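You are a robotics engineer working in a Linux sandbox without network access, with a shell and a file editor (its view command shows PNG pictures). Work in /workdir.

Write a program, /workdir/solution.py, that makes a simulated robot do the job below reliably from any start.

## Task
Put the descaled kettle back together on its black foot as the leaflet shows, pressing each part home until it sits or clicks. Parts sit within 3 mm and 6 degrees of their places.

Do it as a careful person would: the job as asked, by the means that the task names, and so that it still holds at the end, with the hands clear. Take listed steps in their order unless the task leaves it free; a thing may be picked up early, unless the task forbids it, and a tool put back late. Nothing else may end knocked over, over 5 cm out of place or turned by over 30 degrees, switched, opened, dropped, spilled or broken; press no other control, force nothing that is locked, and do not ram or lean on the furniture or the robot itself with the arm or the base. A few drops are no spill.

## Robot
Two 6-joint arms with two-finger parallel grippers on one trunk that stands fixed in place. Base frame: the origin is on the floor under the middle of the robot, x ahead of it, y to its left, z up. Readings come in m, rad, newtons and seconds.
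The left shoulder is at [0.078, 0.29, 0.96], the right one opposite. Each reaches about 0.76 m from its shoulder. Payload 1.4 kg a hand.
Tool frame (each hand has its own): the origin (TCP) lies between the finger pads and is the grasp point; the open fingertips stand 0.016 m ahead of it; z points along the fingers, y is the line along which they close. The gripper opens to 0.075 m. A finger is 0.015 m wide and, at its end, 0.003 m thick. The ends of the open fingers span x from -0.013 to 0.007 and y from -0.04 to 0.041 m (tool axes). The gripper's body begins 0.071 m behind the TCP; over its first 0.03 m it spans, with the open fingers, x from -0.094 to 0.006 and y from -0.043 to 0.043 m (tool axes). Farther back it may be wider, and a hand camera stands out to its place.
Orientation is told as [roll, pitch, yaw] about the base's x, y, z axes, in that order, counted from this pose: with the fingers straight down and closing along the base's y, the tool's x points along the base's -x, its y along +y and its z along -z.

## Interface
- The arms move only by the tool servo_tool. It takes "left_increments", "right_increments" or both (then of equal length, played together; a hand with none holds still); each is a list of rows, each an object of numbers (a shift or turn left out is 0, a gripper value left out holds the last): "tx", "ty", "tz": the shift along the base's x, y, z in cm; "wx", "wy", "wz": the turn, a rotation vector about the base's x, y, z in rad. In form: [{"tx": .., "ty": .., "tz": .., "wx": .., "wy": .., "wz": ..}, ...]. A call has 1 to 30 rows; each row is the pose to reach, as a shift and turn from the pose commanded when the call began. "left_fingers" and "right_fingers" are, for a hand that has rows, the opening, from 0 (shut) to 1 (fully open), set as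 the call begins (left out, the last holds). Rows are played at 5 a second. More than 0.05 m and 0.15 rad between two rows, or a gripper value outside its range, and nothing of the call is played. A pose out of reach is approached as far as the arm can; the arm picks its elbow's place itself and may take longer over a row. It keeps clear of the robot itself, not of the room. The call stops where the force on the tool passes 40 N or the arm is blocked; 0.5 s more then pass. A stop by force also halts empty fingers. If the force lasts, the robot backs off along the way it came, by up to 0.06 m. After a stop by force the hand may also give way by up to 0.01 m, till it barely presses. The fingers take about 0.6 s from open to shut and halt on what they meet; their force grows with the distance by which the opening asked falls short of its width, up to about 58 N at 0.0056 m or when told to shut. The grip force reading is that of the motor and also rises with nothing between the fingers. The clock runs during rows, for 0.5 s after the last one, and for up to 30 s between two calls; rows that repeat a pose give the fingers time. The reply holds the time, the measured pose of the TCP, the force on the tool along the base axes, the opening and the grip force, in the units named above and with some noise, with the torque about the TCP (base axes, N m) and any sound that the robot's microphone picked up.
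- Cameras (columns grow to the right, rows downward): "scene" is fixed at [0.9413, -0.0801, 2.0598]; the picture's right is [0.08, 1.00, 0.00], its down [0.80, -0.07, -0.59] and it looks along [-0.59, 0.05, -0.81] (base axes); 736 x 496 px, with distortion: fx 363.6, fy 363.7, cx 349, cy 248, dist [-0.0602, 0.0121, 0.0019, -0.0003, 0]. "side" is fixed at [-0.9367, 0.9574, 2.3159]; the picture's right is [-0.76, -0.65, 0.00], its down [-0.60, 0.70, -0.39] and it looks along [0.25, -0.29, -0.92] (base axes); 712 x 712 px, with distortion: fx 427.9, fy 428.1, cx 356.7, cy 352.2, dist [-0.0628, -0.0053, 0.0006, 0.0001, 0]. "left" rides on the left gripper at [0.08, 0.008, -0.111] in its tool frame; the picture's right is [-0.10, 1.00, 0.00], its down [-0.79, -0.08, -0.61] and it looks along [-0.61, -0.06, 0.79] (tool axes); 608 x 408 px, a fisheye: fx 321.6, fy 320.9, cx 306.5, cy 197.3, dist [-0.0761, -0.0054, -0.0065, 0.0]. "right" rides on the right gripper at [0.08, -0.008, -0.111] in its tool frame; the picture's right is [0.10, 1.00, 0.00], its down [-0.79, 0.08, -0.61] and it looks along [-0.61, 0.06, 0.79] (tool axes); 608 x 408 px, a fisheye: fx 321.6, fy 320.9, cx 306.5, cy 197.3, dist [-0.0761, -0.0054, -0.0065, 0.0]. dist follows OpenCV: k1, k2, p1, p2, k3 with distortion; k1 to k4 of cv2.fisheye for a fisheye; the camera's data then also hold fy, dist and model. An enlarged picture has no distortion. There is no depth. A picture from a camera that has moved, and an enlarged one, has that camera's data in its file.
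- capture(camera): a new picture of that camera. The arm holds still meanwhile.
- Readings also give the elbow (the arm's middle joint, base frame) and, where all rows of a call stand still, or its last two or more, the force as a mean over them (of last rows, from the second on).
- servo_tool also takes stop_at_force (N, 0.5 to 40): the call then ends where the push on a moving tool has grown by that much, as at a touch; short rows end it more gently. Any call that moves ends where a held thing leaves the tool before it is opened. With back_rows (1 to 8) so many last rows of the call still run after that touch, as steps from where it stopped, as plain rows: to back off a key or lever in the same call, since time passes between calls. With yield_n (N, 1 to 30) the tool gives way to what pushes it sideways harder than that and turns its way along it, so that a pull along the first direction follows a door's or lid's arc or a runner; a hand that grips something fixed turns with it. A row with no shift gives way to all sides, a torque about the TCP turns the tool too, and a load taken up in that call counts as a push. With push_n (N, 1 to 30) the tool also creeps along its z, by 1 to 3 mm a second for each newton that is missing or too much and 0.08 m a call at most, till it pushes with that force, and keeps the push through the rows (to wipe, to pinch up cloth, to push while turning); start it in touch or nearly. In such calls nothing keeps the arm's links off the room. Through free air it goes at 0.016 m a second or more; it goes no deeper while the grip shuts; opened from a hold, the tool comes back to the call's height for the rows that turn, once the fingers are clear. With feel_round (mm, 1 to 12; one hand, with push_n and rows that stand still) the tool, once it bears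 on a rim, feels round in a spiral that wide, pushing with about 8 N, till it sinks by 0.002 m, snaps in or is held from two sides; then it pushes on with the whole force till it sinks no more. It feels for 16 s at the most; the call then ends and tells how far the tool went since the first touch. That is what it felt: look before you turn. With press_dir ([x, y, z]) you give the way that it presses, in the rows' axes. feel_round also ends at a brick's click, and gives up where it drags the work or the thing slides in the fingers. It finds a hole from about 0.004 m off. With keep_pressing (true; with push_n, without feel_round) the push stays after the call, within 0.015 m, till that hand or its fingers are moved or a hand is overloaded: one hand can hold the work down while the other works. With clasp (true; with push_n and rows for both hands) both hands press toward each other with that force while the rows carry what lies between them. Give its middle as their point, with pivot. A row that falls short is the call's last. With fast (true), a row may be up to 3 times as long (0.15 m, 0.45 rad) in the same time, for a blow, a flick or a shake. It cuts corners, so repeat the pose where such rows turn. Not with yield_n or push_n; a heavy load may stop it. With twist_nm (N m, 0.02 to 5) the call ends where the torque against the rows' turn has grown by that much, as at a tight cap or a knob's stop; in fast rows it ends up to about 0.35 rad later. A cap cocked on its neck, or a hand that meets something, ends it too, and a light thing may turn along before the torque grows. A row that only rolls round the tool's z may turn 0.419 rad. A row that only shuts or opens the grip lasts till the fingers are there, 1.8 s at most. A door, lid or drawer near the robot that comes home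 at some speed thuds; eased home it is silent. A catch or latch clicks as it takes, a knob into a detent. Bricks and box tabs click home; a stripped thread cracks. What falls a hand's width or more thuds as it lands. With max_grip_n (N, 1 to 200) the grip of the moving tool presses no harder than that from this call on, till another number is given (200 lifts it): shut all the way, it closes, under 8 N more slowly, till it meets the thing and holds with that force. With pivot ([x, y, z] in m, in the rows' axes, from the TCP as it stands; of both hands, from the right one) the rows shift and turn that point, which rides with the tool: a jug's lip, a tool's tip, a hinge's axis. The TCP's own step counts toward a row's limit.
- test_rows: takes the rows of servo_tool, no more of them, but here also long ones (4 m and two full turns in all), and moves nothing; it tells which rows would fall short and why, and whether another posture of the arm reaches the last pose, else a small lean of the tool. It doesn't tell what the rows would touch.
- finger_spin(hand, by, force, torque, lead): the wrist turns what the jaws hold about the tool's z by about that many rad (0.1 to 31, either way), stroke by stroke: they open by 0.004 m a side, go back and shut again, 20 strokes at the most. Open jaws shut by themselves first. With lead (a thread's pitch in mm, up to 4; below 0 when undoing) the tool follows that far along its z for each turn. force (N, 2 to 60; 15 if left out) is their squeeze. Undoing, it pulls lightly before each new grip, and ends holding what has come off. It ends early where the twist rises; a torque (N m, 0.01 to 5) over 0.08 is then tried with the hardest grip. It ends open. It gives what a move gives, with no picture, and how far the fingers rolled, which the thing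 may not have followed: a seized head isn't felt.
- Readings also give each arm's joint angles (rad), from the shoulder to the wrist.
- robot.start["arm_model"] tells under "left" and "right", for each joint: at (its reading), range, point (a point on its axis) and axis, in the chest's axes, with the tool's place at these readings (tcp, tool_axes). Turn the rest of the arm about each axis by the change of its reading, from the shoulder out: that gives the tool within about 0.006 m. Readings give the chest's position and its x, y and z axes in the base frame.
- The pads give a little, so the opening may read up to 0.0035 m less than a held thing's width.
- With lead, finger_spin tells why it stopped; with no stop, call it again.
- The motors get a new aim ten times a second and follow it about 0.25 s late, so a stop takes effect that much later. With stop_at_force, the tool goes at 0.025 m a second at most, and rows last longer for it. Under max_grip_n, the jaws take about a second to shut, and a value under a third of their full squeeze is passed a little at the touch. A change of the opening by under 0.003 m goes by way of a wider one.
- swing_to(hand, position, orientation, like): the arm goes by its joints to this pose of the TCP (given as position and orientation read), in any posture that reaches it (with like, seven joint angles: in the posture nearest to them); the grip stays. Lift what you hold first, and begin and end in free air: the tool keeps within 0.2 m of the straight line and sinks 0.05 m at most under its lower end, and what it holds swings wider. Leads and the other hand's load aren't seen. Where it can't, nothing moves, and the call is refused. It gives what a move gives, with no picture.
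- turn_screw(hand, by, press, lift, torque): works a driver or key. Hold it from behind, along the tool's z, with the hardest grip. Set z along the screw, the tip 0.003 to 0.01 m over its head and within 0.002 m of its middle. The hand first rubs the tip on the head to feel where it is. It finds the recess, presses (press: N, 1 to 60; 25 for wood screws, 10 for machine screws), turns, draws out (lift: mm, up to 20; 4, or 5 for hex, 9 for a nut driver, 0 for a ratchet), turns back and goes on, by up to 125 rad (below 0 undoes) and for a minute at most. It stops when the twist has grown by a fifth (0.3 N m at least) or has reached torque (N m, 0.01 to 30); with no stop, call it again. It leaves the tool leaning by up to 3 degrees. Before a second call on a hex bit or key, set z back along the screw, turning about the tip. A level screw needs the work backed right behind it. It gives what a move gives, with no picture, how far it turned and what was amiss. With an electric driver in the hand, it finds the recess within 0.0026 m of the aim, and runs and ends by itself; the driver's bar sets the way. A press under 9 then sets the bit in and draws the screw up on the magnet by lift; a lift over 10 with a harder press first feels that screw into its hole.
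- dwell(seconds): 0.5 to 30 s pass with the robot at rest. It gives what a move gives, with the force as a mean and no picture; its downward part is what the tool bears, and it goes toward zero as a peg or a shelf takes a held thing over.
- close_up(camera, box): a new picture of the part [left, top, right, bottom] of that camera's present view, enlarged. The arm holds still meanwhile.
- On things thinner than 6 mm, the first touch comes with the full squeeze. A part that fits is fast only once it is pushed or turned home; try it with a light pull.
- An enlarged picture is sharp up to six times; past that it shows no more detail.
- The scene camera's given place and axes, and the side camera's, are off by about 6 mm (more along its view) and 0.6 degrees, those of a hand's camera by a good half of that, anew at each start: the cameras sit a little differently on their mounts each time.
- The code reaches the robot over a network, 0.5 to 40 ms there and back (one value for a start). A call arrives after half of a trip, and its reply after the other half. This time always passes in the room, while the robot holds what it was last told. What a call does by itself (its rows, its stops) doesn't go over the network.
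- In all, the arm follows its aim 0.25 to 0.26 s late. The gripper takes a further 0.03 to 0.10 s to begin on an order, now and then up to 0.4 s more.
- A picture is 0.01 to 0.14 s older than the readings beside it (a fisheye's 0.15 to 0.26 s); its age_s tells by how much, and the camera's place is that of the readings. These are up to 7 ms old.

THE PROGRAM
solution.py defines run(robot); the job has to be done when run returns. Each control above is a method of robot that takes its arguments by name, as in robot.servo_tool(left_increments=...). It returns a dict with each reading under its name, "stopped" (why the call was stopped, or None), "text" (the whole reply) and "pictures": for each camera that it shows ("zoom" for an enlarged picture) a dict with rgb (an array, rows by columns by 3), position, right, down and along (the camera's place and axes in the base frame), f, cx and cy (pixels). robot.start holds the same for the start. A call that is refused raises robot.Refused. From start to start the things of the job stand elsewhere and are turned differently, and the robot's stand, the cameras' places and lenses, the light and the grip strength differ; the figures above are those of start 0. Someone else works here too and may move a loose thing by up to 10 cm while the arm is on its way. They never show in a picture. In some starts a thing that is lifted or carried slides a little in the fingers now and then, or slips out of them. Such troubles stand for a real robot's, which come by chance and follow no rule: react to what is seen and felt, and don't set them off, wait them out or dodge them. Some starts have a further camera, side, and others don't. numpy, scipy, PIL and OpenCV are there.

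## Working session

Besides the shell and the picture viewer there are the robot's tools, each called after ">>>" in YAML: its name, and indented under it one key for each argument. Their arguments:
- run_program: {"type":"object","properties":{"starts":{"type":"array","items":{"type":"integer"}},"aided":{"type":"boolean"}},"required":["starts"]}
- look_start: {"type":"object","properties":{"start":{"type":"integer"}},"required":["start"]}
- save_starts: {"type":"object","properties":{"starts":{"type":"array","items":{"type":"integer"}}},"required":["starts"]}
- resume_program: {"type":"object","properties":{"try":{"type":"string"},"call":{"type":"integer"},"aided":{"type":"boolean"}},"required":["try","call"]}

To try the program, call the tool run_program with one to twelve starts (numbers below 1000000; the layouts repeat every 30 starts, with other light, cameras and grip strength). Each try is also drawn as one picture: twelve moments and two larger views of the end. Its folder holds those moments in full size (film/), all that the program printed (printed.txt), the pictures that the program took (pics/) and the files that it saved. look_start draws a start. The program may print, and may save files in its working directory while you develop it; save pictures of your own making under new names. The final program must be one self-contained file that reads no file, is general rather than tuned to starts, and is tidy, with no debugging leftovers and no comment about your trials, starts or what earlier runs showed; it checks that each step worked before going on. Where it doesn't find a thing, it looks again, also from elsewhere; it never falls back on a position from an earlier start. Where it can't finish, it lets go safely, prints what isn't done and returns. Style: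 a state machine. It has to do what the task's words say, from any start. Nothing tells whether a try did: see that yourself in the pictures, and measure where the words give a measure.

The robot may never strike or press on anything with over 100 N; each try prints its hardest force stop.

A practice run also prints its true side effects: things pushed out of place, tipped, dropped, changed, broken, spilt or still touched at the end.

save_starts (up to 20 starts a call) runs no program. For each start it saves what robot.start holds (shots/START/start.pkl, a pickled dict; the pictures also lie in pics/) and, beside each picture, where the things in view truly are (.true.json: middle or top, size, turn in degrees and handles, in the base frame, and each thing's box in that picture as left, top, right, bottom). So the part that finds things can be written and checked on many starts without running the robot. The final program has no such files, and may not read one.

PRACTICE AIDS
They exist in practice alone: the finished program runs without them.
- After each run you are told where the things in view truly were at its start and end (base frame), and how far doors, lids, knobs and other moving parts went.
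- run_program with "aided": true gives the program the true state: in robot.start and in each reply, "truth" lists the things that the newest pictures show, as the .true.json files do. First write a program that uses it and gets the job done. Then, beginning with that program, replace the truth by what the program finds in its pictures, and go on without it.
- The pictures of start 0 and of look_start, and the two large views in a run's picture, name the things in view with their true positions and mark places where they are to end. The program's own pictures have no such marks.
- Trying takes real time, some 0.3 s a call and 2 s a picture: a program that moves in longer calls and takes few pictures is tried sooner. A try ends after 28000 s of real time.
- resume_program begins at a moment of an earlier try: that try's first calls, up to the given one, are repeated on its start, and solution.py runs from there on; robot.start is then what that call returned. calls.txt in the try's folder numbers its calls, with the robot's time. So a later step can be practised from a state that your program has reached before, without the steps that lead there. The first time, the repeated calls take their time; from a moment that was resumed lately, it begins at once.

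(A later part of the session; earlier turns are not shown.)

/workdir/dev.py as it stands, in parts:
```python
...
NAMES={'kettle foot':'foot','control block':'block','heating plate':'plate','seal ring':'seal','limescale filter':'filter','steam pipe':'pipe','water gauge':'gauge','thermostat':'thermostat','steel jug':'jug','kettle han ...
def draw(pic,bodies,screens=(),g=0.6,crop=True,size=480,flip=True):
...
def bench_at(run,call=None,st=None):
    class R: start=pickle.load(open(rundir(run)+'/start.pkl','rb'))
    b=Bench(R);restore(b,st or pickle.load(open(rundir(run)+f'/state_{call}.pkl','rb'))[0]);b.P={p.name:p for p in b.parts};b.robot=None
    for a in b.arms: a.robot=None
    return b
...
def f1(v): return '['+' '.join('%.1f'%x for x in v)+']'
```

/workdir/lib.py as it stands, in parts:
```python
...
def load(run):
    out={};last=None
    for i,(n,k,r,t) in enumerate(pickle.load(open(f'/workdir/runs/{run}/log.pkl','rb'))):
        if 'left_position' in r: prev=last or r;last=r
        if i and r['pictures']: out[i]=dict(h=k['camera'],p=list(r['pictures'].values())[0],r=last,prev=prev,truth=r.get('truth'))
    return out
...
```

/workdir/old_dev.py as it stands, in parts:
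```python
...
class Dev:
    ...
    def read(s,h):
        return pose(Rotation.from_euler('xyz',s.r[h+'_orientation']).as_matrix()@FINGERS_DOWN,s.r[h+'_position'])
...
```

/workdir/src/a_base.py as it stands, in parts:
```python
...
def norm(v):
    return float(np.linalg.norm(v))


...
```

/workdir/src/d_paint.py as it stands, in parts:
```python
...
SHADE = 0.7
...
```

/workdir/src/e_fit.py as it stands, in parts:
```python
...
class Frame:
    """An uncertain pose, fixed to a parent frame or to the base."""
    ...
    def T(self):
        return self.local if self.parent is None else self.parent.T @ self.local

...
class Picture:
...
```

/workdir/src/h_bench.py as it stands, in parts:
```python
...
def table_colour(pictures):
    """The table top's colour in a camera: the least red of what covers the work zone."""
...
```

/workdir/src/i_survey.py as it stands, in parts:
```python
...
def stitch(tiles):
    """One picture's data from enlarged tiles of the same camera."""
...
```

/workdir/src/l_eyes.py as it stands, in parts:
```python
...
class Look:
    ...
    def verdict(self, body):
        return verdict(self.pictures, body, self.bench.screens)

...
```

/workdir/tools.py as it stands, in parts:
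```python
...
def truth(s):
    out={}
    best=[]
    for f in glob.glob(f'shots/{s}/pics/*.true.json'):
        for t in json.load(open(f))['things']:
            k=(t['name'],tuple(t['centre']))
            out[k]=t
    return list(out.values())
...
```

```bash
cd /workdir && cat src/h_bench.py src/i_survey.py
```

```text
# ------------------------------------------------------------ the workplace

ZONE = np.array([(0.16, 0.78), (-0.72, 0.68)])
# Front and top (mm) of the slab that carries the arms.
STAND = (170, 860)


class Part(Frame):
    def __init__(self, name, kind, host, seat):
        super().__init__(np.eye(4), None, doubt((2, 2, 0.3), (0.1, 0.1, 1.5)), kind.shape)
        self.name, self.kind, self.host = name, kind, host
        self.seat = upright(*np.multiply(seat, MM)) if host else None
        self.known = self.pushed = self.seated = False
        self.spurned, self.last_sight = [], (np.zeros(3), 0.0)

    @property
    def goal(self):
        return self.host.T @ self.seat

    def goal_near(self, T):
        """Of the seated poses that look alike, the one nearest to T."""
        goal = self.goal
        R = goal[:3, :3].T @ T[:3, :3]
        yaw, pitch = math.atan2(R[1, 0] - R[0, 1], R[0, 0] + R[1, 1]), 2 * math.pi / self.kind.turns
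        return goal @ upright(yaw=yaw if self.kind.turns == Kind.ROUND else round(yaw / pitch) * pitch)

    def seat_near(self):
        """The same for where the part is, in its host's frame."""
        return inv(self.host.T) @ self.goal_near(self.T)

    def miss(self):
        """Shift and turn from the part's seat to where it is."""
        return gap(self.goal_near(self.T), self.T)

    def within(self, height, aside, degrees):
        """Whether the part is that near to its seat."""
        shift, turn = self.miss()
        return shift[2] < height and norm(shift[:2]) < aside and norm(turn) < degrees * DEG

    @property
    def entered(self):
        return self.host is not None and self.within(max(0.7 * self.kind.entry, self.kind.entry - 4 * MM), 4 * MM, 9)


class Bench:
    """What the robot believes about the table, the boards, the parts and its own arms."""

    # The room on the table and the leaflet's near left corner, from the middle of the board with the holders.
    ROOM = np.array([(-0.198, 0.31), (-0.285, 0.85)])
    LEAFLET_CORNER = np.array([0.235, 0.36])

    def __init__(self, robot):
        self.robot = robot
        self.arms = [Arm(robot, name) for name in ("left", "right")]
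        self.rack = Frame(np.eye(4), shape=board_shape(HOLDERS.values()))
        self.boards = [self.rack, Frame(np.eye(4), shape=board_shape())]
        self.stand = Frame(np.eye(4), shape=Shape(40).box("any", (-90, STAND[0]), (-460, 460), (780, STAND[1])).finish())
        kinds, named = make_kinds(), {}
        for name, kind, host, seat in LEAFLET:
            named[name] = Part(name, kinds[kind], named.get(host), seat)
        self.kinds, self.parts, self.foot = kinds, list(named.values()), named["foot"]
        self.site, self.elbow_room = None, 0.022

    @property
    def due(self):
        return next((part for part in self.parts if not part.seated), None)

    @property
    def known(self):
        return [part for part in self.parts if part.known and (self.foot.known or self.foot not in part.line())]

    @property
    def lying(self):
        return [part for part in self.known if not self.holder(part)]

    def heard(self, sound):
        return sum(arm.heard[sound] for arm in self.arms)

    def holder(self, part):
        return next((arm for arm in self.arms if arm.tool in part.line()), None)

    def finals(self, site):
        """Each part's pose in the finished kettle, with the foot at a site unless it stands in place already."""
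        poses = {}
        for part in self.parts:
            poses[part] = part.T if part.seated else poses[part.host] @ part.seat if part.host else site
        return poses

    def kettle_at(self, site):
        """Points on the finished kettle."""
        return np.vstack([carry(T, part.shape.skin[part.shape.skin_rank < 0.1]) for part, T in self.finals(site).items()])

    @property
    def fixtures(self):
        return self.boards + self.known

    @property
    def screens(self):
        return self.fixtures + [piece for arm in self.arms for piece in arm.hand] + [self.stand]

    def in_zone(self, points, margin=-0.004):
        """Which points lie over the part of the table where the job's things may be."""
        own = carry(inv(self.rack.T), points)[..., :2]
        clear = (own[..., 0] < self.LEAFLET_CORNER[0] - 0.014 - margin) | (own[..., 1] > self.LEAFLET_CORNER[1] + margin)
        return clear & ((own > self.ROOM[:, 0] + margin) & (own < self.ROOM[:, 1] - margin)).all(-1)

    def other(self, arm):
        return self.arms[1 - self.arms.index(arm)]

    def ground(self, points, rim=0.0):
        """Height of the table, or of a board grown by a rim, under some points."""
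        height = np.full(points.shape[:-1], TABLE_TOP)
        for board in self.boards:
            own = np.abs(carry(inv(board.T), points)[..., :2]) - np.array(BOARD[:2]) * MM
            height[own.max(-1) < rim] = TABLE_TOP + BOARD[2] * MM
        return height

    def lift_of(self, shape, T):
        """How far a body floats over what is under it."""
        points = carry(T, shape.skin)
        return float((points[:, 2] - self.ground(points, -1.5 * MM)).min())

    def rest_of(self, kind, T, degrees):
        """The pose in which a part lies still on a level top, if one is that near to T."""
        ups = np.array([(rest @ spin)[2, :3] for rest in kind.rests for spin in kind.spins])
        up = ups[np.argmax(ups @ T[2, :3])]
        if kind.turns == Kind.ROUND:
            up = np.r_[unit(T[2, :2]) * norm(up[:2]), up[2]]
        if up @ T[2, :3] < math.cos(degrees * DEG):
            return None
        T = turned(T, swing(T[:3, :3] @ up, EZ), carry(T, kind.shape.middle))
        T = shifted(T, -EZ * self.lift_of(kind.shape, T))
        points = carry(T, kind.shape.skin)
        return T if points[:, 2].min() < self.ground(points.mean(0), 3 * MM) + MM else None


def colour_score(picture, body, screens):
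    """How well a body's visible skin has its colours, and the share of it that is in view."""
    T, shape = body.T, body.shape
    index = shape.skin_from(carry(inv(T), picture.eye), 500)
    points = carry(T, shape.skin[index])
    seen = picture.open_to(points, [s for s in screens if s is not body])
    if seen.sum() < 3:
        return 0.0, 0.0
    colours = picture.sample(picture.pixels(points[seen])) / picture.white
    return float(likeness(colours, shape.skin_paint[index[seen]], picture.shade).mean()), float(seen.mean())


def verdict(pictures, body, screens):
    """From 0 to 1, how well pictures bear out a body's edges and colours."""
    total, weight, best_seen = 0.0, 1e-9, 0.0
    for picture in pictures:
        if picture.faces(body):
            colour, seen = colour_score(picture, body, screens)
            length, found = Match(picture, body, screens, MM, 3).support()
            total, weight, best_seen = total + found * min(1.0, 0.15 + colour), weight + length, max(best_seen, seen)
    return total / weight * min(1.0, 0.4 + best_seen)


def settle_twins(pictures, part, screens):
    """Turn a part to the pose that looks much the same, if the details speak for that one; tells whether they did."""
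    if part.kind.twin is None:
        return False
    screens, evidence = [screen for screen in screens if screen is not part], []
    for T in (part.T, part.T @ part.kind.twin):
        body = Frame(T, None, doubt(1, 1.5), part.shape)
        matches, _ = fit(pictures, [body], screens, [body], (2, 1, 1), spacing=3)
        evidence.append(sum(found - 0.3 * length for length, found in map(Match.support, matches)) * (1 + 0.05 * T[2, 2]))
    if evidence[1] > evidence[0]:
        part.hang(part.parent, body.T)
    return evidence[1] > evidence[0]


def at_height(picture, pixels, z):
    rays = picture.rays(pixels)
    return picture.eye + rays * (z - picture.eye[2]) / np.minimum(rays[..., 2:], -0.05)


def table_colour(pictures):
    """The table top's colour in a camera: the least red of what covers the work zone."""
    grid = np.array(list(itertools.product(np.arange(0.33, 0.63, 0.01), np.arange(-0.5, 0.5, 0.01), [TABLE_TOP])))
    pixels = [picture.pixels(grid) for picture in pictures]
    colours = np.vstack([picture.sample(at, 1)[picture.holds(at)] for picture, at in zip(pictures, pixels)])
    colours = colours[colours.sum(1) > np.percentile(colours.sum(1), 35)]
    return np.median(colours[np.argsort(colours[:, 0] / colours[:, 1])[:len(colours) // 2]], axis=0)


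class Scan:
    """A picture laid out over the table, for finding parts whose places are not known."""

    STEP = 2 * MM
    HEIGHT = TABLE_TOP + 0.018

    def __init__(self, bench, picture):
        self.bench, self.picture = bench, picture
        self.shadows = {}
        x, y = np.meshgrid(*(np.arange(*span, self.STEP) for span in ZONE), indexing="ij")
        grid = np.stack([x, y, np.full_like(x, self.HEIGHT)], -1)
        pixels = picture.pixels(grid)
        inside = picture.holds(pixels) & (np.linalg.norm(grid - picture.eye, axis=-1) < picture.lens.focal[0] / 650)
        window = (ndimage.find_objects(inside.astype(int)) or [np.s_[:3, :3]])[0]
        self.grid, self.inside = grid[window].astype(np.float32), inside[window]
        level = int(np.clip(math.log2(picture.scale(self.grid.mean((0, 1))) * self.STEP), 0, 4))
        self.colours = picture.sample(pixels[window], level) / picture.white
        self.covered = 1 - 0.95 * bareness(self.colours)
        logs, block = np.log(self.colours + 0.15), np.ones((3, 3), np.uint8)
        contrast = (cv2.dilate(logs, block) - cv2.erode(logs, block)).max(2)
        self.contrast = contrast ** 2 / (contrast ** 2 + 0.22 ** 2)

    def _shadow(self, body):
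        """The cells that a known body accounts for."""
        T, shadow = self.shadows.get(id(body), (None, None))
        if T is None or np.abs(T - body.T).max() > 2e-3:
            eye, grid = self.picture.eye, self.grid[::2, ::2].reshape(-1, 3).astype(float)
            depth = TABLE_TOP + (BOARD[2] + 1) * MM if body in self.bench.boards else TABLE_TOP - 5 * MM
            points = carry(inv(body.T), eye + (grid - eye) * (depth - eye[2]) / (self.HEIGHT - eye[2]))
            shadow = body.shape.hides(carry(inv(body.T), eye), points)
            if body in self.bench.boards:
                shadow |= np.abs((np.abs(points[:, :2]) / MM - BOARD[:2]).max(1)) < 3
            self.shadows[id(body)] = body.T, shadow
        return shadow

    def hunches(self, kind, count):
        """Places with a kind's colours and with edges that nothing known explains, likeliest first."""
        taken = np.any([self._shadow(body) for body in self.bench.fixtures + self.picture.blinds], axis=0)
        taken = taken.reshape(self.inside[::2, ::2].shape).repeat(2, 0).repeat(2, 1)[:len(self.grid), :self.grid.shape[1]]
        free = self.inside & ~ndimage.binary_dilation(taken) & self.bench.in_zone(self.grid)
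        heat = likeness(self.colours, PAINT_NAMES.index(kind.paint)) * free
        if kind.paint == "copper":
            radii = np.hypot(*np.mgrid[-24:25, -24:25]) * self.STEP / MM
            steel = likeness(self.colours, PAINT_NAMES.index("steel")) * free
            rings = [(heat * self.contrast, abs(radii - 29) < 3), (steel, abs(radii - 41) < 6), (steel, radii < 22)]
            heat = np.prod([cv2.filter2D(layer.astype(np.float32), -1, ring / ring.sum()) for layer, ring in rings], axis=0)
        else:
            heat *= self.covered * (0.1 + cv2.dilate(self.contrast * free, np.ones((3, 3))))
            heat = cv2.GaussianBlur(heat.astype(np.float32), (0, 0), 0.4 * kind.shape.radius / self.STEP)
        peaks = (heat == ndimage.maximum_filter(heat, int(1.4 * kind.shape.radius / self.STEP) | 1)) & (heat > 0.012)
        return self.grid[peaks][np.argsort(-heat[peaks])[:count]].astype(float)

    def examine(self, kind, point, rests):
        """The best pose of a kind near a point, and its verdict."""
        picture, shape, bench = self.picture, kind.shape, self.bench
        scale, edges = picture.scale(point), picture.edges(point, shape.radius / 12)
        guesses = []
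        for rest in rests:
            turns = kind.turns if abs(rest[2, 2]) > 0.99 else 1
            point = at_height(picture, picture.pixels(point), bench.ground(point) + carry(rest, shape.middle)[2])
            for yaw in np.arange(0, 360 / turns, 15) * DEG:
                T = upright(*point[:2], bench.ground(point), yaw) @ rest
                body = Frame(T, shape=shape)
                outline = outline_of(picture, [body], None, 2 * edges.stride)
                shift, worth = edges.slide(*outline, (shape.radius + 4 * MM) * scale)
                pixel, middle = picture.pixels(body.middle) + shift, body.middle
                rise = bench.ground(at_height(picture, pixel, middle[2])) - bench.ground(point)
                body.local = shifted(T, at_height(picture, pixel, middle[2] + rise) - middle)
                guesses.append((worth * (0.3 + 0.7 * colour_score(picture, body, [])[0]), body.T))
        guesses.sort(key=lambda guess: -guess[0])
        results = [(0.0, None)]
        for worth, T in guesses[:4]:
            if worth > max(0.12, 0.8 * guesses[0][0]):
                results.append(self._polish(kind, T))
        return max(results, key=lambda result: result[0])

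    def _polish(self, kind, T):
        bench, reach = self.bench, max(2.5, 0.14 * kind.shape.radius / MM)
        uneven = np.ptp(bench.ground(carry(T, kind.shape.skin), 3 * MM) + bench.ground(carry(T, kind.shape.skin), -3 * MM)) > 0
        tilt = 12 if uneven else 3
        pivot = Frame(pose(None, carry(T, kind.shape.middle)), None, doubt((8, 8, 3 if uneven else 1), (tilt, tilt, 12)))
        body = Frame(inv(pivot.T) @ T, pivot, shape=kind.shape)
        fit([self.picture], [body], bench.known, [pivot], (reach, 0.7 * reach, 0.4 * reach, 1.5, 1), spacing=3)
        return verdict([self.picture], body, bench.fixtures), body.T

    def find(self, kind, rests, count):
        """Verdicts and poses of what looks like a kind, best first."""
        results = []
        for point in self.hunches(kind, count):
            results.append(self.examine(kind, point, rests))
            if results[-1][0] > 0.72:
                break
        return sorted([result for result in results if result[0] > 0.25], key=lambda result: -result[0])

    def find_board(self, board, side):
        """Lay a board where the most wood is, on one side of the robot."""
        wood = np.where(self.inside, likeness(self.colours, PAINT_NAMES.index("wood")) - 0.3, 0).astype(np.float32)
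        heat = cv2.blur(wood, tuple(round(2 * size * MM / self.STEP) for size in BOARD[1::-1]), borderType=cv2.BORDER_CONSTANT)
        x, y, _ = self.grid.reshape(-1, 3)[np.where(self.grid[..., 1] * side > 0, heat, -1).argmax()]
        board.local, board.covariance = upright(x, y, TABLE_TOP), doubt((20, 20, 0.05), (0.02, 0.02, 4))
        matches, _ = fit([self.picture], [board], [], [board], (28, 20, 12, 8, 5, 3, 1.5))
        return score(matches)


# ------------------------------------------------------------------ survey

def stitch(tiles):
    """One picture's data from enlarged tiles of the same camera."""
    focal = min(tile["f"] for tile in tiles)
    lenses = [Lens(tile) for tile in tiles]
    low = np.min([-lens.centre * focal / lens.focal for lens in lenses], axis=0)
    size = np.max([(lens.size - lens.centre) * focal / lens.focal - low for lens in lenses], axis=0).astype(int)
    rgb = np.zeros((size[1], size[0], 3), np.uint8)
    for tile, lens in zip(tiles, lenses):
        warp = np.column_stack([np.diag(focal / lens.focal), -lens.centre * focal / lens.focal - low])
        cv2.warpAffine(np.ascontiguousarray(tile["rgb"], np.uint8), warp, rgb.shape[1::-1], rgb, cv2.INTER_LINEAR, cv2.BORDER_TRANSPARENT)
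    return {"rgb": rgb, "f": focal, "cx": -low[0], "cy": -low[1]}


def still(picture, bodies):
    """Pin a picture to its camera's present pose, with the bodies that now may be in its way."""
    camera = Frame(picture.frame.T)
    picture.frame, picture.shade = camera, 0.0
    picture.blinds = [Frame(inv(camera.T) @ body.T, camera, shape=body.shape) for body in bodies]
    return picture


class Calibration:
    """Pictures from one hand, and the errors of the arm and of the camera's mount that they reveal."""

    SLOP = doubt(0.6, 0.08)

    def __init__(self, arm):
        self.arm, self.mount = arm, arm.camera.local
        self.prior = linalg.block_diag(np.diag(Arm.DOUBTS ** 2), arm.camera.covariance)
        self.values, self.covariance = np.zeros(len(self.prior)), self.prior
        self.views = []

    def camera(self, joints, values):
        return self.arm.pose_with(joints, values[:-6]) @ nudged(self.mount, values[-6:])

    def expect(self, joints):
        """The camera's pose by the present values, and how it changes with them."""
        T = self.camera(joints, self.values)
        return T, np.array([offset(T, self.camera(joints, self.values + step)) for step in np.eye(len(self.values)) * 1e-4]).T / 1e-4

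    def add(self, picture, joints, bodies):
        """Find where a picture was taken from, going by bodies whose places are known."""
        T, A = self.expect(joints)
        camera = picture.frame
        camera.local, camera.covariance = T, A @ self.covariance @ A.T + doubt(3, 0.5)
        sizes = np.sqrt(np.diag(camera.covariance))
        bodies, edges, guesses = [body for body in bodies if picture.faces(body)], EdgeMap(picture, 1), []
        outline = outline_of(picture, bodies, bodies, 6) if bodies else [()]
        if len(outline[0]) < 60:
            return False
        for roll in np.arange(-round(sizes[5] / 0.009), round(sizes[5] / 0.009) + 1) * 0.025:
            camera.local = nudged(T, np.r_[0, 0, 0, 0, 0, roll])
            shift, worth = edges.slide(*outline, 3 * picture.lens.focal[0] * math.hypot(sizes[3:5].max(), sizes[:2].max() / 0.25))
            middle = picture.pixels(outline[0]).mean(0)
            guesses.append((worth, turned(camera.T, swing(picture.rays(middle + shift), picture.rays(middle)), picture.eye)))
        camera.local = max(guesses, key=lambda guess: guess[0])[1]
        matches, _ = fit([picture], bodies, bodies, [camera], (9, 6, 4, 2.5), [T], 8)
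        if score(matches) < 0.28:
            return False
        gain = self.covariance @ A.T @ np.linalg.inv(camera.covariance)
        self.values, self.covariance = self.values + gain @ offset(T, camera.T), self.covariance - gain @ A @ self.covariance
        self.views.append((picture, joints))
        return True

    def linearise(self):
        """The cameras' poses and their joint covariance as known before any picture."""
        poses, slopes = zip(*[self.expect(joints) for _, joints in self.views])
        A = np.vstack(slopes)
        covariance = A @ self.prior @ A.T + np.kron(np.eye(len(poses)), self.SLOP)
        return poses, A, covariance

    def conclude(self):
        """Hand the errors that explain the cameras' fitted poses to the arm."""
        for _ in range(2):
            poses, A, covariance = self.linearise()
            seen = np.concatenate([offset(T, picture.frame.T) for T, (picture, _) in zip(poses, self.views)])
            self.values = self.prior @ A.T @ np.linalg.solve(covariance, seen + A @ self.values)
        self.arm.errors, self.arm.camera.local = self.values[:-6], nudged(self.mount, self.values[-6:])
        self.arm.note(self.arm.reply)


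class Survey:
    """Finds the boards and the parts, and measures the arms against them."""

    # Tool poses from which a hand's camera sees its half of the table: x, y, z, yaw, pitch, lean.
    TOUR = [(0.27, 0.30, 0.98, 0, 4, 0), (0.34, 0.38, 0.94, -45, 0, -15), (0.46, 0.38, 0.93, -85, 20, 0),
            (0.55, 0.32, 0.93, -108, 32, 0), (0.46, 0.14, 0.93, 85, 18, 0), (0.34, 0.10, 0.93, 45, 0, 15),
            (0.28, 0.14, 0.94, -20, -8, 0)]
    # Large and plainly coloured parts are looked for first, so that they cannot be taken for the others.
    ORDER = "gauge pipe seal jug lid foot plate handle knob cap thermostat lens filter block switch".split()
    SURE, LIKELY = 0.52, 0.42

    def __init__(self, bench):
        self.bench = bench
        self.scene = Frame(given_pose(bench.robot.start["pictures"]["scene"]), None, doubt(6, 0.6))

    def overview(self, detail=1.4):
        """A picture of the whole work zone from the fixed camera, enlarged to so many pixels to the millimetre."""
        robot = self.bench.robot
        lens = Lens(robot.start["pictures"]["scene"])
        zone = np.array(list(itertools.product(*(np.arange(*span, 0.03) for span in ZONE), (TABLE_TOP, TABLE_TOP + 0.1))))
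        pixels = np.clip(lens.pixels(carry(inv(self.scene.T), zone)), 0, lens.size - 1)
        size = lens.size / np.clip(detail / MM * norm(self.scene.T[:3, 3] - zone.mean(0)) / lens.focal[0], 1.2, 6)
        tiles = []
        for cell in np.unique((pixels - pixels.min(0)) // (size - 8), axis=0):
            low = np.clip(pixels.min(0) + cell * (size - 8) - 4, 0, lens.size - 1 - size)
            tiles.append(robot.close_up(camera="scene", box=[int(value) for value in (*low, *(low + size))])["pictures"]["zoom"])
        picture = Picture(stitch(tiles), self.scene, np.ones(3))
        picture.white = table_colour([picture])
        return still(picture, [piece for arm in self.bench.arms for piece in arm.hand])

    def tour(self, arm):
        """Pictures of the table from one hand, each with the joint angles at which it was taken."""
        views = []
        for stop in self.TOUR:
            arm.sweep([arm.posture(*stop)], WIDEST)
            views.append((still(arm.picture(), arm.hand), arm.q - arm.errors[6:]))
        arm.white = table_colour([picture for picture, _ in views])
        for picture, _ in views:
            picture.white = arm.white
        return views

    @staticmethod
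    def measure_mount(arm):
        """Find how the camera sits on the hand, from where it sees the fingers at two openings."""
        camera, given = arm.camera, arm.camera.local
        for width in (0.07, 0.012):
            arm.set_fingers(width)
            picture = arm.picture(carry(arm.tool.T, [(x, y, z) for x, z in ((-14, 22), (8, -40)) for y in (-45, 45)] * np.array(MM)))
            prior = camera.local
            if prior is given:
                outline = outline_of(picture, arm.fingers, arm.hand, 4)
                shift, _ = EdgeMap(picture, 1).slide(*outline, 11 * MM * picture.scale(arm.tool.T[:3, 3]))
                tips = arm.tool.T[:3, 3]
                seen = picture.eye + picture.rays(picture.pixels(tips) + shift) * norm(tips - picture.eye)
                camera.hang(arm.tool, shifted(camera.T, tips - seen))
            _, covariance = fit([picture], arm.fingers, arm.hand, [camera], (3, 2, 1.2, 0.8), [prior])
            camera.covariance = covariance + doubt(0.15, 0.02)

    def adjust(self, overview, calibrations, reaches):
        """Fit all cameras and all known bodies at once."""
        bench = self.bench
        pictures, priors, blocks = [overview], [self.scene.T], [self.scene.covariance]
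        means = [np.zeros(6)]
        for calibration in calibrations:
            poses, A, covariance = calibration.linearise()
            pictures += [picture for picture, _ in calibration.views]
            priors += poses
            means.append(-A @ calibration.values)
            blocks.append(covariance)
        bodies = bench.fixtures
        priors += [upright(*board.T[:2, 3], TABLE_TOP, heading(board.T)) for board in bench.boards] + [part.T for part in bench.known]
        blocks += [doubt((20, 20, 0.05), (0.02, 0.02, 4))] * 2 + [doubt(8, 6)] * len(bench.known)
        fit(pictures, bodies, bodies, [picture.frame for picture in pictures] + bodies, reaches, priors, 8,
            linalg.block_diag(*blocks), np.concatenate(means + [np.zeros(6 * len(bodies))]))
        for calibration in calibrations:
            calibration.conclude()
        return pictures

    def search(self, part, scans, count, every_rest):
        """Look for a part in each scan, and try what turns up against all the pictures."""
        bench, pictures, best = self.bench, [scan.picture for scan in scans], (0.0, None)
        holder = HOLDERS.get(part.kind.name)

        def guesses():
            if holder:
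                yield bench.rack.T @ upright(*np.array([*holder[:2], BOARD[2]]) * MM)
            for rests, scan in itertools.product([part.kind.usual_rests] + [part.kind.rests] * every_rest, scans):
                yield from [T for _, T in scan.find(part.kind, rests, count)[:2]]

        for T in guesses():
            body = Frame(T, None, doubt(3, 4), part.shape)
            fit(pictures, [body], bench.fixtures, [body], (4, 2.5, 1.5, 1), spacing=3)
            if bench.in_zone(body.middle):
                best = max(best, (verdict(pictures, body, bench.fixtures), body.T), key=lambda result: result[0])
            if best[0] > self.SURE:
                break
        return best

    def in_order(self):
        return sorted([part for part in self.bench.parts if not part.known], key=lambda part: self.ORDER.index(part.kind.name))

    def gather(self, scans, needed, count, every_rest=False):
        for part in self.in_order():
            worth, T = self.search(part, scans, count, every_rest)
            if worth > needed:
                part.hang(None, T)
                part.known = True
                settle_twins([scan.picture for scan in scans], part, self.bench.fixtures)

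    def run(self):
        bench = self.bench
        for arm in bench.arms:
            arm.sweep([arm.parked])
        overview = self.overview()
        scan = Scan(bench, overview)
        for board, side in zip(bench.boards, (-1, 1)):
            scan.find_board(board, side)
        self.adjust(overview, [], (5, 3, 2))
        self.gather([Scan(bench, overview)], self.SURE, 6)
        calibrations = []
        for arm in bench.arms:
            views = self.tour(arm)
            self.measure_mount(arm)
            arm.sweep([arm.parked])
            calibration = Calibration(arm)
            for _ in range(2):
                views = [view for view in views if not calibration.add(*view, bench.fixtures)]
            if len(calibration.views) < 3:
                raise Setback(f"the {arm.name} hand's pictures do not agree with the overview")
            calibrations.append(calibration)
        self.adjust(overview, calibrations, (6, 4, 3))
        pictures = self.adjust(overview, calibrations, (2, 1.5))
        self.scene.local = overview.frame.T
        for part in bench.known:
            part.known = verdict(pictures, part, bench.fixtures) > self.LIKELY
        if self.in_order():
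            scans = [Scan(bench, picture) for picture in pictures]
            self.gather(scans, self.SURE, 3)
            self.gather(scans, self.LIKELY, 3, every_rest=True)
```

```bash
cd /workdir && cat dev.py | head -90; cat full.py; cat w.py | head -40; ls runs/021_start6 | head -20
```

```text
import os
os.environ.setdefault('OPENBLAS_NUM_THREADS','1');os.environ.setdefault('OMP_NUM_THREADS','1')
import sys,pickle,time,glob,json
for f in sorted(glob.glob('/workdir/src/[a-w]_*.py')): exec(compile(open(f).read(),f,'exec'))
sys.path.insert(0,'/workdir')
from tools import tile,gam,truth,plot
np.set_printoptions(precision=2,suppress=True,linewidth=200)
NAMES={'kettle foot':'foot','control block':'block','heating plate':'plate','seal ring':'seal','limescale filter':'filter','steam pipe':'pipe','water gauge':'gauge','thermostat':'thermostat','steel jug':'jug','kettle handle':'handle','switch block':'switch','pilot lens':'lens','rocker cap':'cap','dished lid':'lid','lid knob':'knob'}
def draw(pic,bodies,screens=(),g=0.6,crop=True,size=480,flip=True):
    im=gam(pic.levels[0][:,:,::-1],g);bodies=[b for b in bodies if pic.faces(b)]
    P_,_,w=outline_of(pic,bodies,list(screens),3) if bodies else (np.zeros((0,3)),0,[]);u=pic.pixels(P_)
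    lo,hi=(np.maximum(u.min(0)-20,0).astype(int),np.minimum(u.max(0)+20,pic.lens.size).astype(int)) if crop and len(u) else (np.zeros(2,int),pic.lens.size)
    im=im[lo[1]:hi[1],lo[0]:hi[0]];k=size/max(im.shape[:2]);im=cv2.resize(im,None,fx=k,fy=k,interpolation=cv2.INTER_CUBIC)
    for (x,y),ww in zip((u-lo+.5)*k-.5,w):
        x,y=int(round(x)),int(round(y))
        if 0<=y<im.shape[0] and 0<=x<im.shape[1]: im[y,x]=(0,255,0) if ww==1 else (255,255,0)
    return np.ascontiguousarray(im[::-1,::-1]) if flip else im
def bench_of(s):
    class R: start=pickle.load(open(f'/workdir/shots/{s}/start.pkl','rb'))
    b=Bench(R);S=pickle.load(open(f'/workdir/runs/009_start{s}/state.pkl','rb'))
    for B,T in zip(b.boards,S['boards']): B.local=T
    for p in b.parts: p.local=S['parts'][p.name];p.known=True
    for a,e,m in zip(b.arms,S['errors'],S['mounts']): a.errors=e;a.camera.local=m;a.q=a.parked;a.flange.local=a.pose_at(a.q)
    return b
def mv(m):
    if not m: return 'NONE'
    t=lambda s:s and '%.0f/%.0f'%(math.acos(np.clip(-s.tool[2,2],-1,1))/DEG,(s.opening-m.grasp.width)*500)
    return '%s%.1f[%s %s]'%(m.arm.name[0],m.cost,t(m.source),t(m.target))
def dimfit(V,makers,groups,reaches=(2,1.5,1,.7,.5),fixed=(),sig=1.5,spacing=4):
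    """V: dict of dims; makers: {key: fn()->Shape}; groups: list of dict(items=[(picture,body,screens)], free=[frames], priors); body.key names its maker."""
    names=[k for k in V if k not in fixed];x0=np.array([V[k] for k in names],float);K=len(names)
    for g in groups: g.setdefault('priors',[f.local for f in g['free']])
    def assign(S):
        for g in groups:
            for _,b,scr in g['items']:
                for x in [b]+list(scr):
                    if getattr(x,'key',None) in S: x.shape=S[x.key]
    for reach in reaches:
        S={};DC={}
        for key,mk in makers.items():
            s0=S[key]=mk();ds=[]
            for k in names:
                for e in (1e-4,-1e-4):
                    V[k]+=e;s=mk();V[k]-=e
                    if len(s.core)==len(s0.core) and np.abs(s.core-s0.core).max()<1e-5: ds.append(((s.core-s0.core)/e,(s.rounding-s0.rounding)/e));break
                else: ds.append((0*s0.core,0*s0.rounding))
            DC[key]=np.array([d[0] for d in ds]),np.array([d[1] for d in ds])
        assign(S)
        for g in groups: g['m']=[m for m in (Match(p,b,sc,reach*MM,spacing) for p,b,sc in g['items'] if p.faces(b)) if m.count]
        for slack in (.6,.45,.3,.2,.15):
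            H0=np.eye(K)/sig**2;g0=(np.array([V[k] for k in names])-x0)/sig**2;back=[]
            for g in groups:
                F=g['free'];n=K+6*len(F);H=np.zeros((n,n));r=np.zeros(n)
                H[K:,K:]=np.linalg.inv(linalg.block_diag(*[f.covariance for f in F]));r[K:]=H[K:,K:]@np.concatenate([offset(p,f.local) for p,f in zip(g['priors'],F)])
                for m in g['m']:
                    pts,gr,res,w=m.pulls(slack);J=np.zeros((m.count,n));b=m.body;T=b.T
                    if getattr(b,'key',None) in DC:
                        out=b.shape.contour(carry(inv(T),m.picture.eye),m.index)[1];dc,dr=DC[b.key]
                        J[:,:K]=((dc[:,m.index]+dr[:,m.index,None]*out)*(gr@T[:3,:3])).sum(2).T
                    for j,f in enumerate(F):
                        sg=(f in b.line())-(f in m.picture.frame.line())
                        if sg: J[:,K+6*j:K+6*j+6]=sg*levers(f,pts,gr)
                    H+=(J.T*w)@J;r+=J.T@(w*res)
                Hi=np.linalg.inv(H[K:,K:]);H0+=H[:K,:K]-H[:K,K:]@Hi@H[K:,:K];g0+=r[:K]-H[:K,K:]@Hi@r[K:];back.append((Hi,H[K:,:K],r[K:]))
            st=-np.linalg.solve(H0,g0)
            for k,d in zip(names,st): V[k]+=float(d)
            for key,s in S.items(): s.core=s.core+np.tensordot(st,DC[key][0],1);s.rounding=s.rounding+st@DC[key][1]
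            for g,(Hi,B,r) in zip(groups,back):
                d=-Hi@(r+B@st)
                for j,f in enumerate(g['free']): f.local=nudged(f.local,d[6*j:6*j+6])
    sd=np.sqrt(np.diag(np.linalg.inv(H0)))
    print(', '.join('%s=%.2f%s'%(k,V[k],'?' if s>.4 else '') for k,s in zip(names,sd)),'|',' '.join('%.0f'%(100*score([m for m in g['m'] if getattr(m.body,'key',None) in S])) for g in groups))
    assign({k:mk() for k,mk in makers.items()})
_src=open('/workdir/src/y_dev.py').read();exec(_src[_src.index('def frames_of'):_src.index('def save')])
_K={};_mk=make_kinds
def make_kinds():
    if not _K: _K.update(_mk())
    return _K
def rundir(run): return '/workdir/runs/'+run
def bench_at(run,call=None,st=None):
    class R: start=pickle.load(open(rundir(run)+'/start.pkl','rb'))
    b=Bench(R);restore(b,st or pickle.load(open(rundir(run)+f'/state_{call}.pkl','rb'))[0]);b.P={p.name:p for p in b.parts};b.robot=None
    for a in b.arms: a.robot=None
    return b
def load_look(run,n,when='after'):
    D=pickle.load(open(rundir(run)+'/look_%04d.pkl'%n,'rb'));b=bench_at(run,st=D[when]);pics=[]
    for name,j,l in D['pics']:
        a=[a for a in b.arms if a.name==name][0];d=dict(rgb=cv2.imdecode(j,1),f=l['focal'][0],fy=l['focal'][1],cx=l['centre'][0],cy=l['centre'][1],model=l['model'],dist=l['dist'])
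        pics.append(Picture(d,a.camera,a.white))
    b.truth=D['truth']
def run(robot):
    pickle.dump(robot.start, open('start.pkl', 'wb'))
    quiet(lambda: Job(Spy(robot)).run())
# w.py run:n run:n ... [size= cols= crop= bare=]
exec(open('/workdir/dev.py').read())
o=dict(size=380,cols=5,crop=True,bare=False,g=.6,when='after');o.update({x.split('=')[0]:eval(x.split('=')[1]) for x in sys.argv[1:] if '=' in x});ims=[]
for x in sys.argv[1:]:
    if '=' in x: continue
    r,s,n=x.split(':');b,pics,bodies=load_look('%03d_start%s/'%(int(r),s),int(n),o['when'])
    for p in pics:
        im=draw(p,[] if o['bare'] else bodies,b.screens,size=o['size'],crop=o['crop'],g=o['g']);cv2.putText(im,s+':'+n,(4,16),0,.5,(0,0,255),2);ims.append(im)
cv2.imwrite('/tmp/a.png',tile(ims,min(o['cols'],len(ims)),(o['size'],)*2))
calls.txt
film
film.png
log.txt
look_0058.pkl
pics
printed.txt
solution.py
start.pkl
state_51.pkl
state_54.pkl
```

```bash
cd /workdir && sed -n 90,130p dev.py; cat > /tmp/a.py <<'E'
exec(open('/workdir/dev.py').read())
b=bench_at('021_start6',51)
for p in b.parts: print(p.name,p.known,p.T[:3,3]*1000,p.T[2,:3])
for t in truth(6):
    if 'therm' in t['name'] or 'jug' in t['name']: print(t)
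E
python3 /tmp/a.py; ls runs/021_start6/pics | tr '\n' ' '
```

```text
    b.truth=D['truth']
    return b,pics,[b.P.get(k,b.rack) for k in D['bodies']]
def show(run,ns,cols=4,size=450,when='after',crop=False,bare=False):
    ims=[]
    for n in ns:
        b,pics,bodies=load_look(run,n,when)
        for p in pics:
            im=draw(p,[] if bare else bodies,b.screens,size=size,crop=crop);cv2.putText(im,str(n),(4,16),0,.5,(0,0,255),2);ims.append(im)
    cv2.imwrite('/tmp/a.png',tile(ims,min(cols,len(ims)),(size,size)))
def replay(run,n):
    b,pics,bodies=load_look(run,n,'before');arms=[]
    for p in pics:
        a=[a for a in b.arms if a.camera is p.frame][0];a.picture=lambda pts=None,p=p:p;arms.append(a)
    return b,arms,pics,bodies
def f1(v): return '['+' '.join('%.1f'%x for x in v)+']'
foot True [568.3  -25.5  741.29] [-0. -0.  1.]
control block True [ 490.27 -341.03  762.13] [-0.05  0.   -1.  ]
first thermostat True [413.88 -60.61 739.83] [-0.    0.01  1.  ]
second thermostat True [ 331.89 -208.38  748.99] [ 0.19  0.98 -0.  ]
heating plate True [393.39  70.03 740.29] [0. 0. 1.]
seal ring True [387.47 430.91 746.93] [ 0.01 -0.14  0.99]
jug False [598.4  289.33 748.61] [0.01 0.   1.  ]
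steam pipe True [ 529.47 -211.97  748.52] [-0.01  0.01  1.  ]
limescale filter True [ 326.1  -340.41  753.58] [-0.69  0.72  0.01]
water gauge True [ 510.05 -272.67  748.46] [0. 0. 1.]
handle True [ 519.16 -138.68  759.65] [-0.11  0.99  0.04]
switch block True [ 376.75 -377.53  747.89] [ 0.   -0.01  1.  ]
rocker cap True [ 353.4  -239.31  749.62] [-0.25  0.03  0.97]
pilot lens True [ 388.55 -470.86  738.68] [-0.09 -0.07  0.99]
lid True [ 590.66 -367.87  748.26] [ 0.01 -0.01  1.  ]
knob True [ 488.31 -454.11  745.13] [-0.1   0.34  0.94]
{'name': 'thermostat', 'centre': [0.422, -0.063, 0.749], 'size': [0.019, 0.019, 0.018], 'yaw': -145.0, 'tilt': 0, 'foot_top_z': [0.74, 0.758]}
{'name': 'thermostat', 'centre': [0.331, -0.211, 0.749], 'size': [0.019, 0.019, 0.018], 'yaw': -85.0, 'tilt': 90, 'foot_top_z': [0.737, 0.762], 'box': [117, 148, 132, 165]}
{'name': 'steel jug', 'centre': [0.632, 0.277, 0.81], 'size': [0.163, 0.138, 0.125], 'yaw': 8.0, 'tilt': 0, 'foot_top_z': [0.748, 0.873]}
000_left.json 000_left.png 000_right.json 000_right.png 000_scene.json 000_scene.png 000_side.json 000_side.png 004_zoom.json 004_zoom.png 005_zoom.json 005_zoom.png 006_zoom.json 006_zoom.png 007_zoom.json 007_zoom.png 008_zoom.json 008_zoom.png 009_zoom.json 009_zoom.png 010_zoom.json 010_zoom.png 011_zoom.json 011_zoom.png 012_zoom.json 012_zoom.png 015_left.json 015_left.png 017_left.json 017_left.png 020_left.json 020_left.png 022_left.json 022_left.png 026_left.json 026_left.png 029_left.json 029_left.png 031_left.json 031_left.png 034_zoom.json 034_zoom.png 036_zoom.json 036_zoom.png 040_right.json 040_right.png 043_right.json 043_right.png 045_right.json 045_right.png 048_right.json 048_right.png 052_right.json 052_right.png 055_right.json 055_right.png 057_right.json 057_right.png 060_zoom.json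 060_zoom.png 062_zoom.json 062_zoom.png 065_zoom.json 065_zoom.png 067_zoom.json 067_zoom.png 068_zoom.json 068_zoom.png 073_right.json 073_right.png 
```

```bash
cd /workdir && cat > /tmp/a.py <<'E'
exec(open('/workdir/dev.py').read())
b=bench_at('021_start6',51)
more=pickle.load(open('/workdir/runs/021_start6/state_51.pkl','rb'))[1]
for t in truth(6):
    k=NAMES.get(t['name'])
    if k:
        p=min([p for p in b.parts if p.kind.name==k],key=lambda p:norm(p.middle-t['centre']))
        print(k,f1((p.middle-t['centre'])*1000),end='; ')
import json
from PIL import Image
def ld(n):
    d=json.load(open(f'/workdir/runs/021_start6/pics/{n}.json'));d['rgb']=np.array(Image.open(f'/workdir/runs/021_start6/pics/{n}.png').convert('RGB'));return d
ims=[]
for ns in (['004','005','006','007','008','009','010','011','012'],['065','067','068']):
    tiles=[ld(n+'_zoom') for n in ns]
    pic=Picture(stitch(tiles),Frame(more['scene']),np.ones(3));pic.white=table_colour([pic]);pic.shade=SHADE
    print(pic.lens.size,[(p.kind.name,round(verdict([pic],p,b.fixtures),2)) for p in b.known])
    ims.append(draw(pic,b.known,b.fixtures,size=1000,flip=False))
cv2.imwrite('/tmp/a.png',np.vstack([i[:,:990] for i in ims]))
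E
python3 /tmp/a.py
```

```text
foot [-8.1 2.9 1.2]; block [-8.1 2.0 0.1]; plate [-8.6 3.0 0.3]; seal [-9.7 4.1 0.9]; filter [-8.0 1.2 0.2]; pipe [-8.2 2.7 0.5]; gauge [-8.0 2.2 0.5]; thermostat [-8.1 2.3 -0.2]; thermostat [-8.1 1.9 -0.0]; jug [-11.8 3.8 1.2]; handle [-6.0 2.6 0.1]; switch [-8.2 1.5 0.4]; lens [-7.6 0.8 -1.1]; cap [-8.5 1.9 1.6]; lid [-7.5 2.3 0.3]; knob [-7.7 1.2 -1.0]; [2009 1728] [('foot', 0.65), ('block', 0.74), ('thermostat', 0.1), ('thermostat', 0.63), ('plate', 0.88), ('seal', 0.98), ('pipe', 0.86), ('filter', 0.85), ('gauge', 0.24), ('handle', 0.64), ('switch', 0.84), ('cap', 0.2), ('lens', 0.98), ('lid', 0.74), ('knob', 0.87)]
[1286  720] [('foot', 0.75), ('block', 0.85), ('thermostat', 0.06), ('thermostat', 0.54), ('plate', 0.86), ('seal', 0.71), ('pipe', 0.56), ('filter', 0.77), ('gauge', 0.26), ('handle', 0.79), ('switch', 0.7), ('cap', 0.11), ('lens', 0.92), ('lid', 0.78), ('knob', 0.98)]Traceback (most recent call last):
  File "/tmp/a.py", line 19, in <module>
    cv2.imwrite('/tmp/a.png',np.vstack([i[:,:990] for i in ims]))
                             ~~~~~~~~~^^^^^^^^^^^^^^^^^^^^^^^^^^
    return _nx.concatenate(arrs, 0, dtype=dtype, casting=casting)
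           ~~~~~~~~~~~~~~~^^^^^^^^^^^^^^^^^^^^^^^^^^^^^^^^^^^^^^^
ValueError: all the input array dimensions except for the concatenation axis must match exactly, but along dimension 1, the array at index 0 has size 819 and the array at index 1 has size 829
```

View /tmp/a.png

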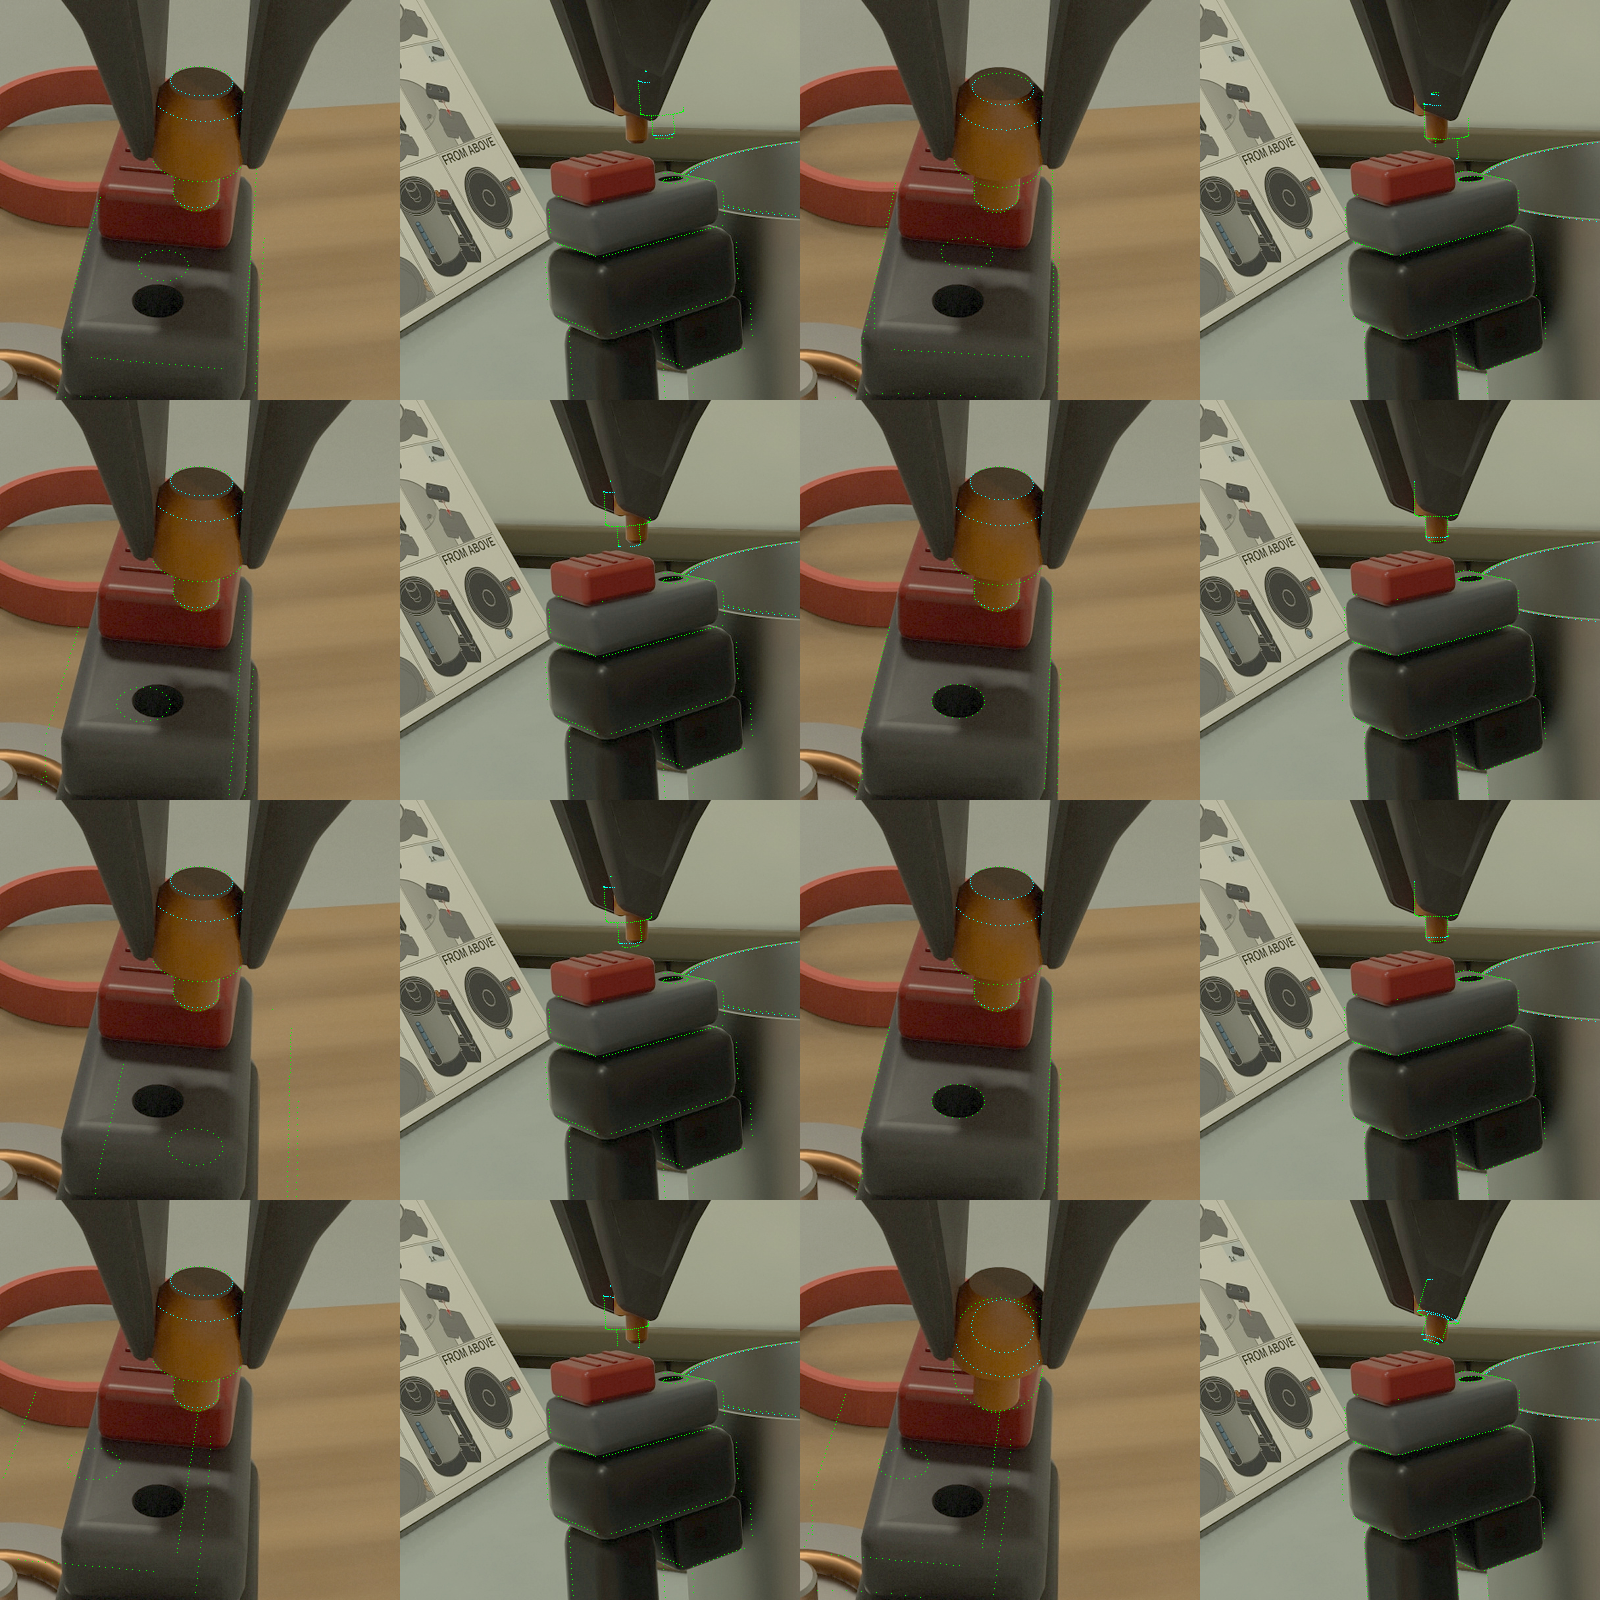

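```bash
cd /workdir && sed -i 's/i\[:,:990\]/i[:,:810]/; s/np.vstack(\[i/np.hstack([i[:990]/' /tmp/a.py && python3 /tmp/a.py >/dev/null
```

```text
(no output)
```

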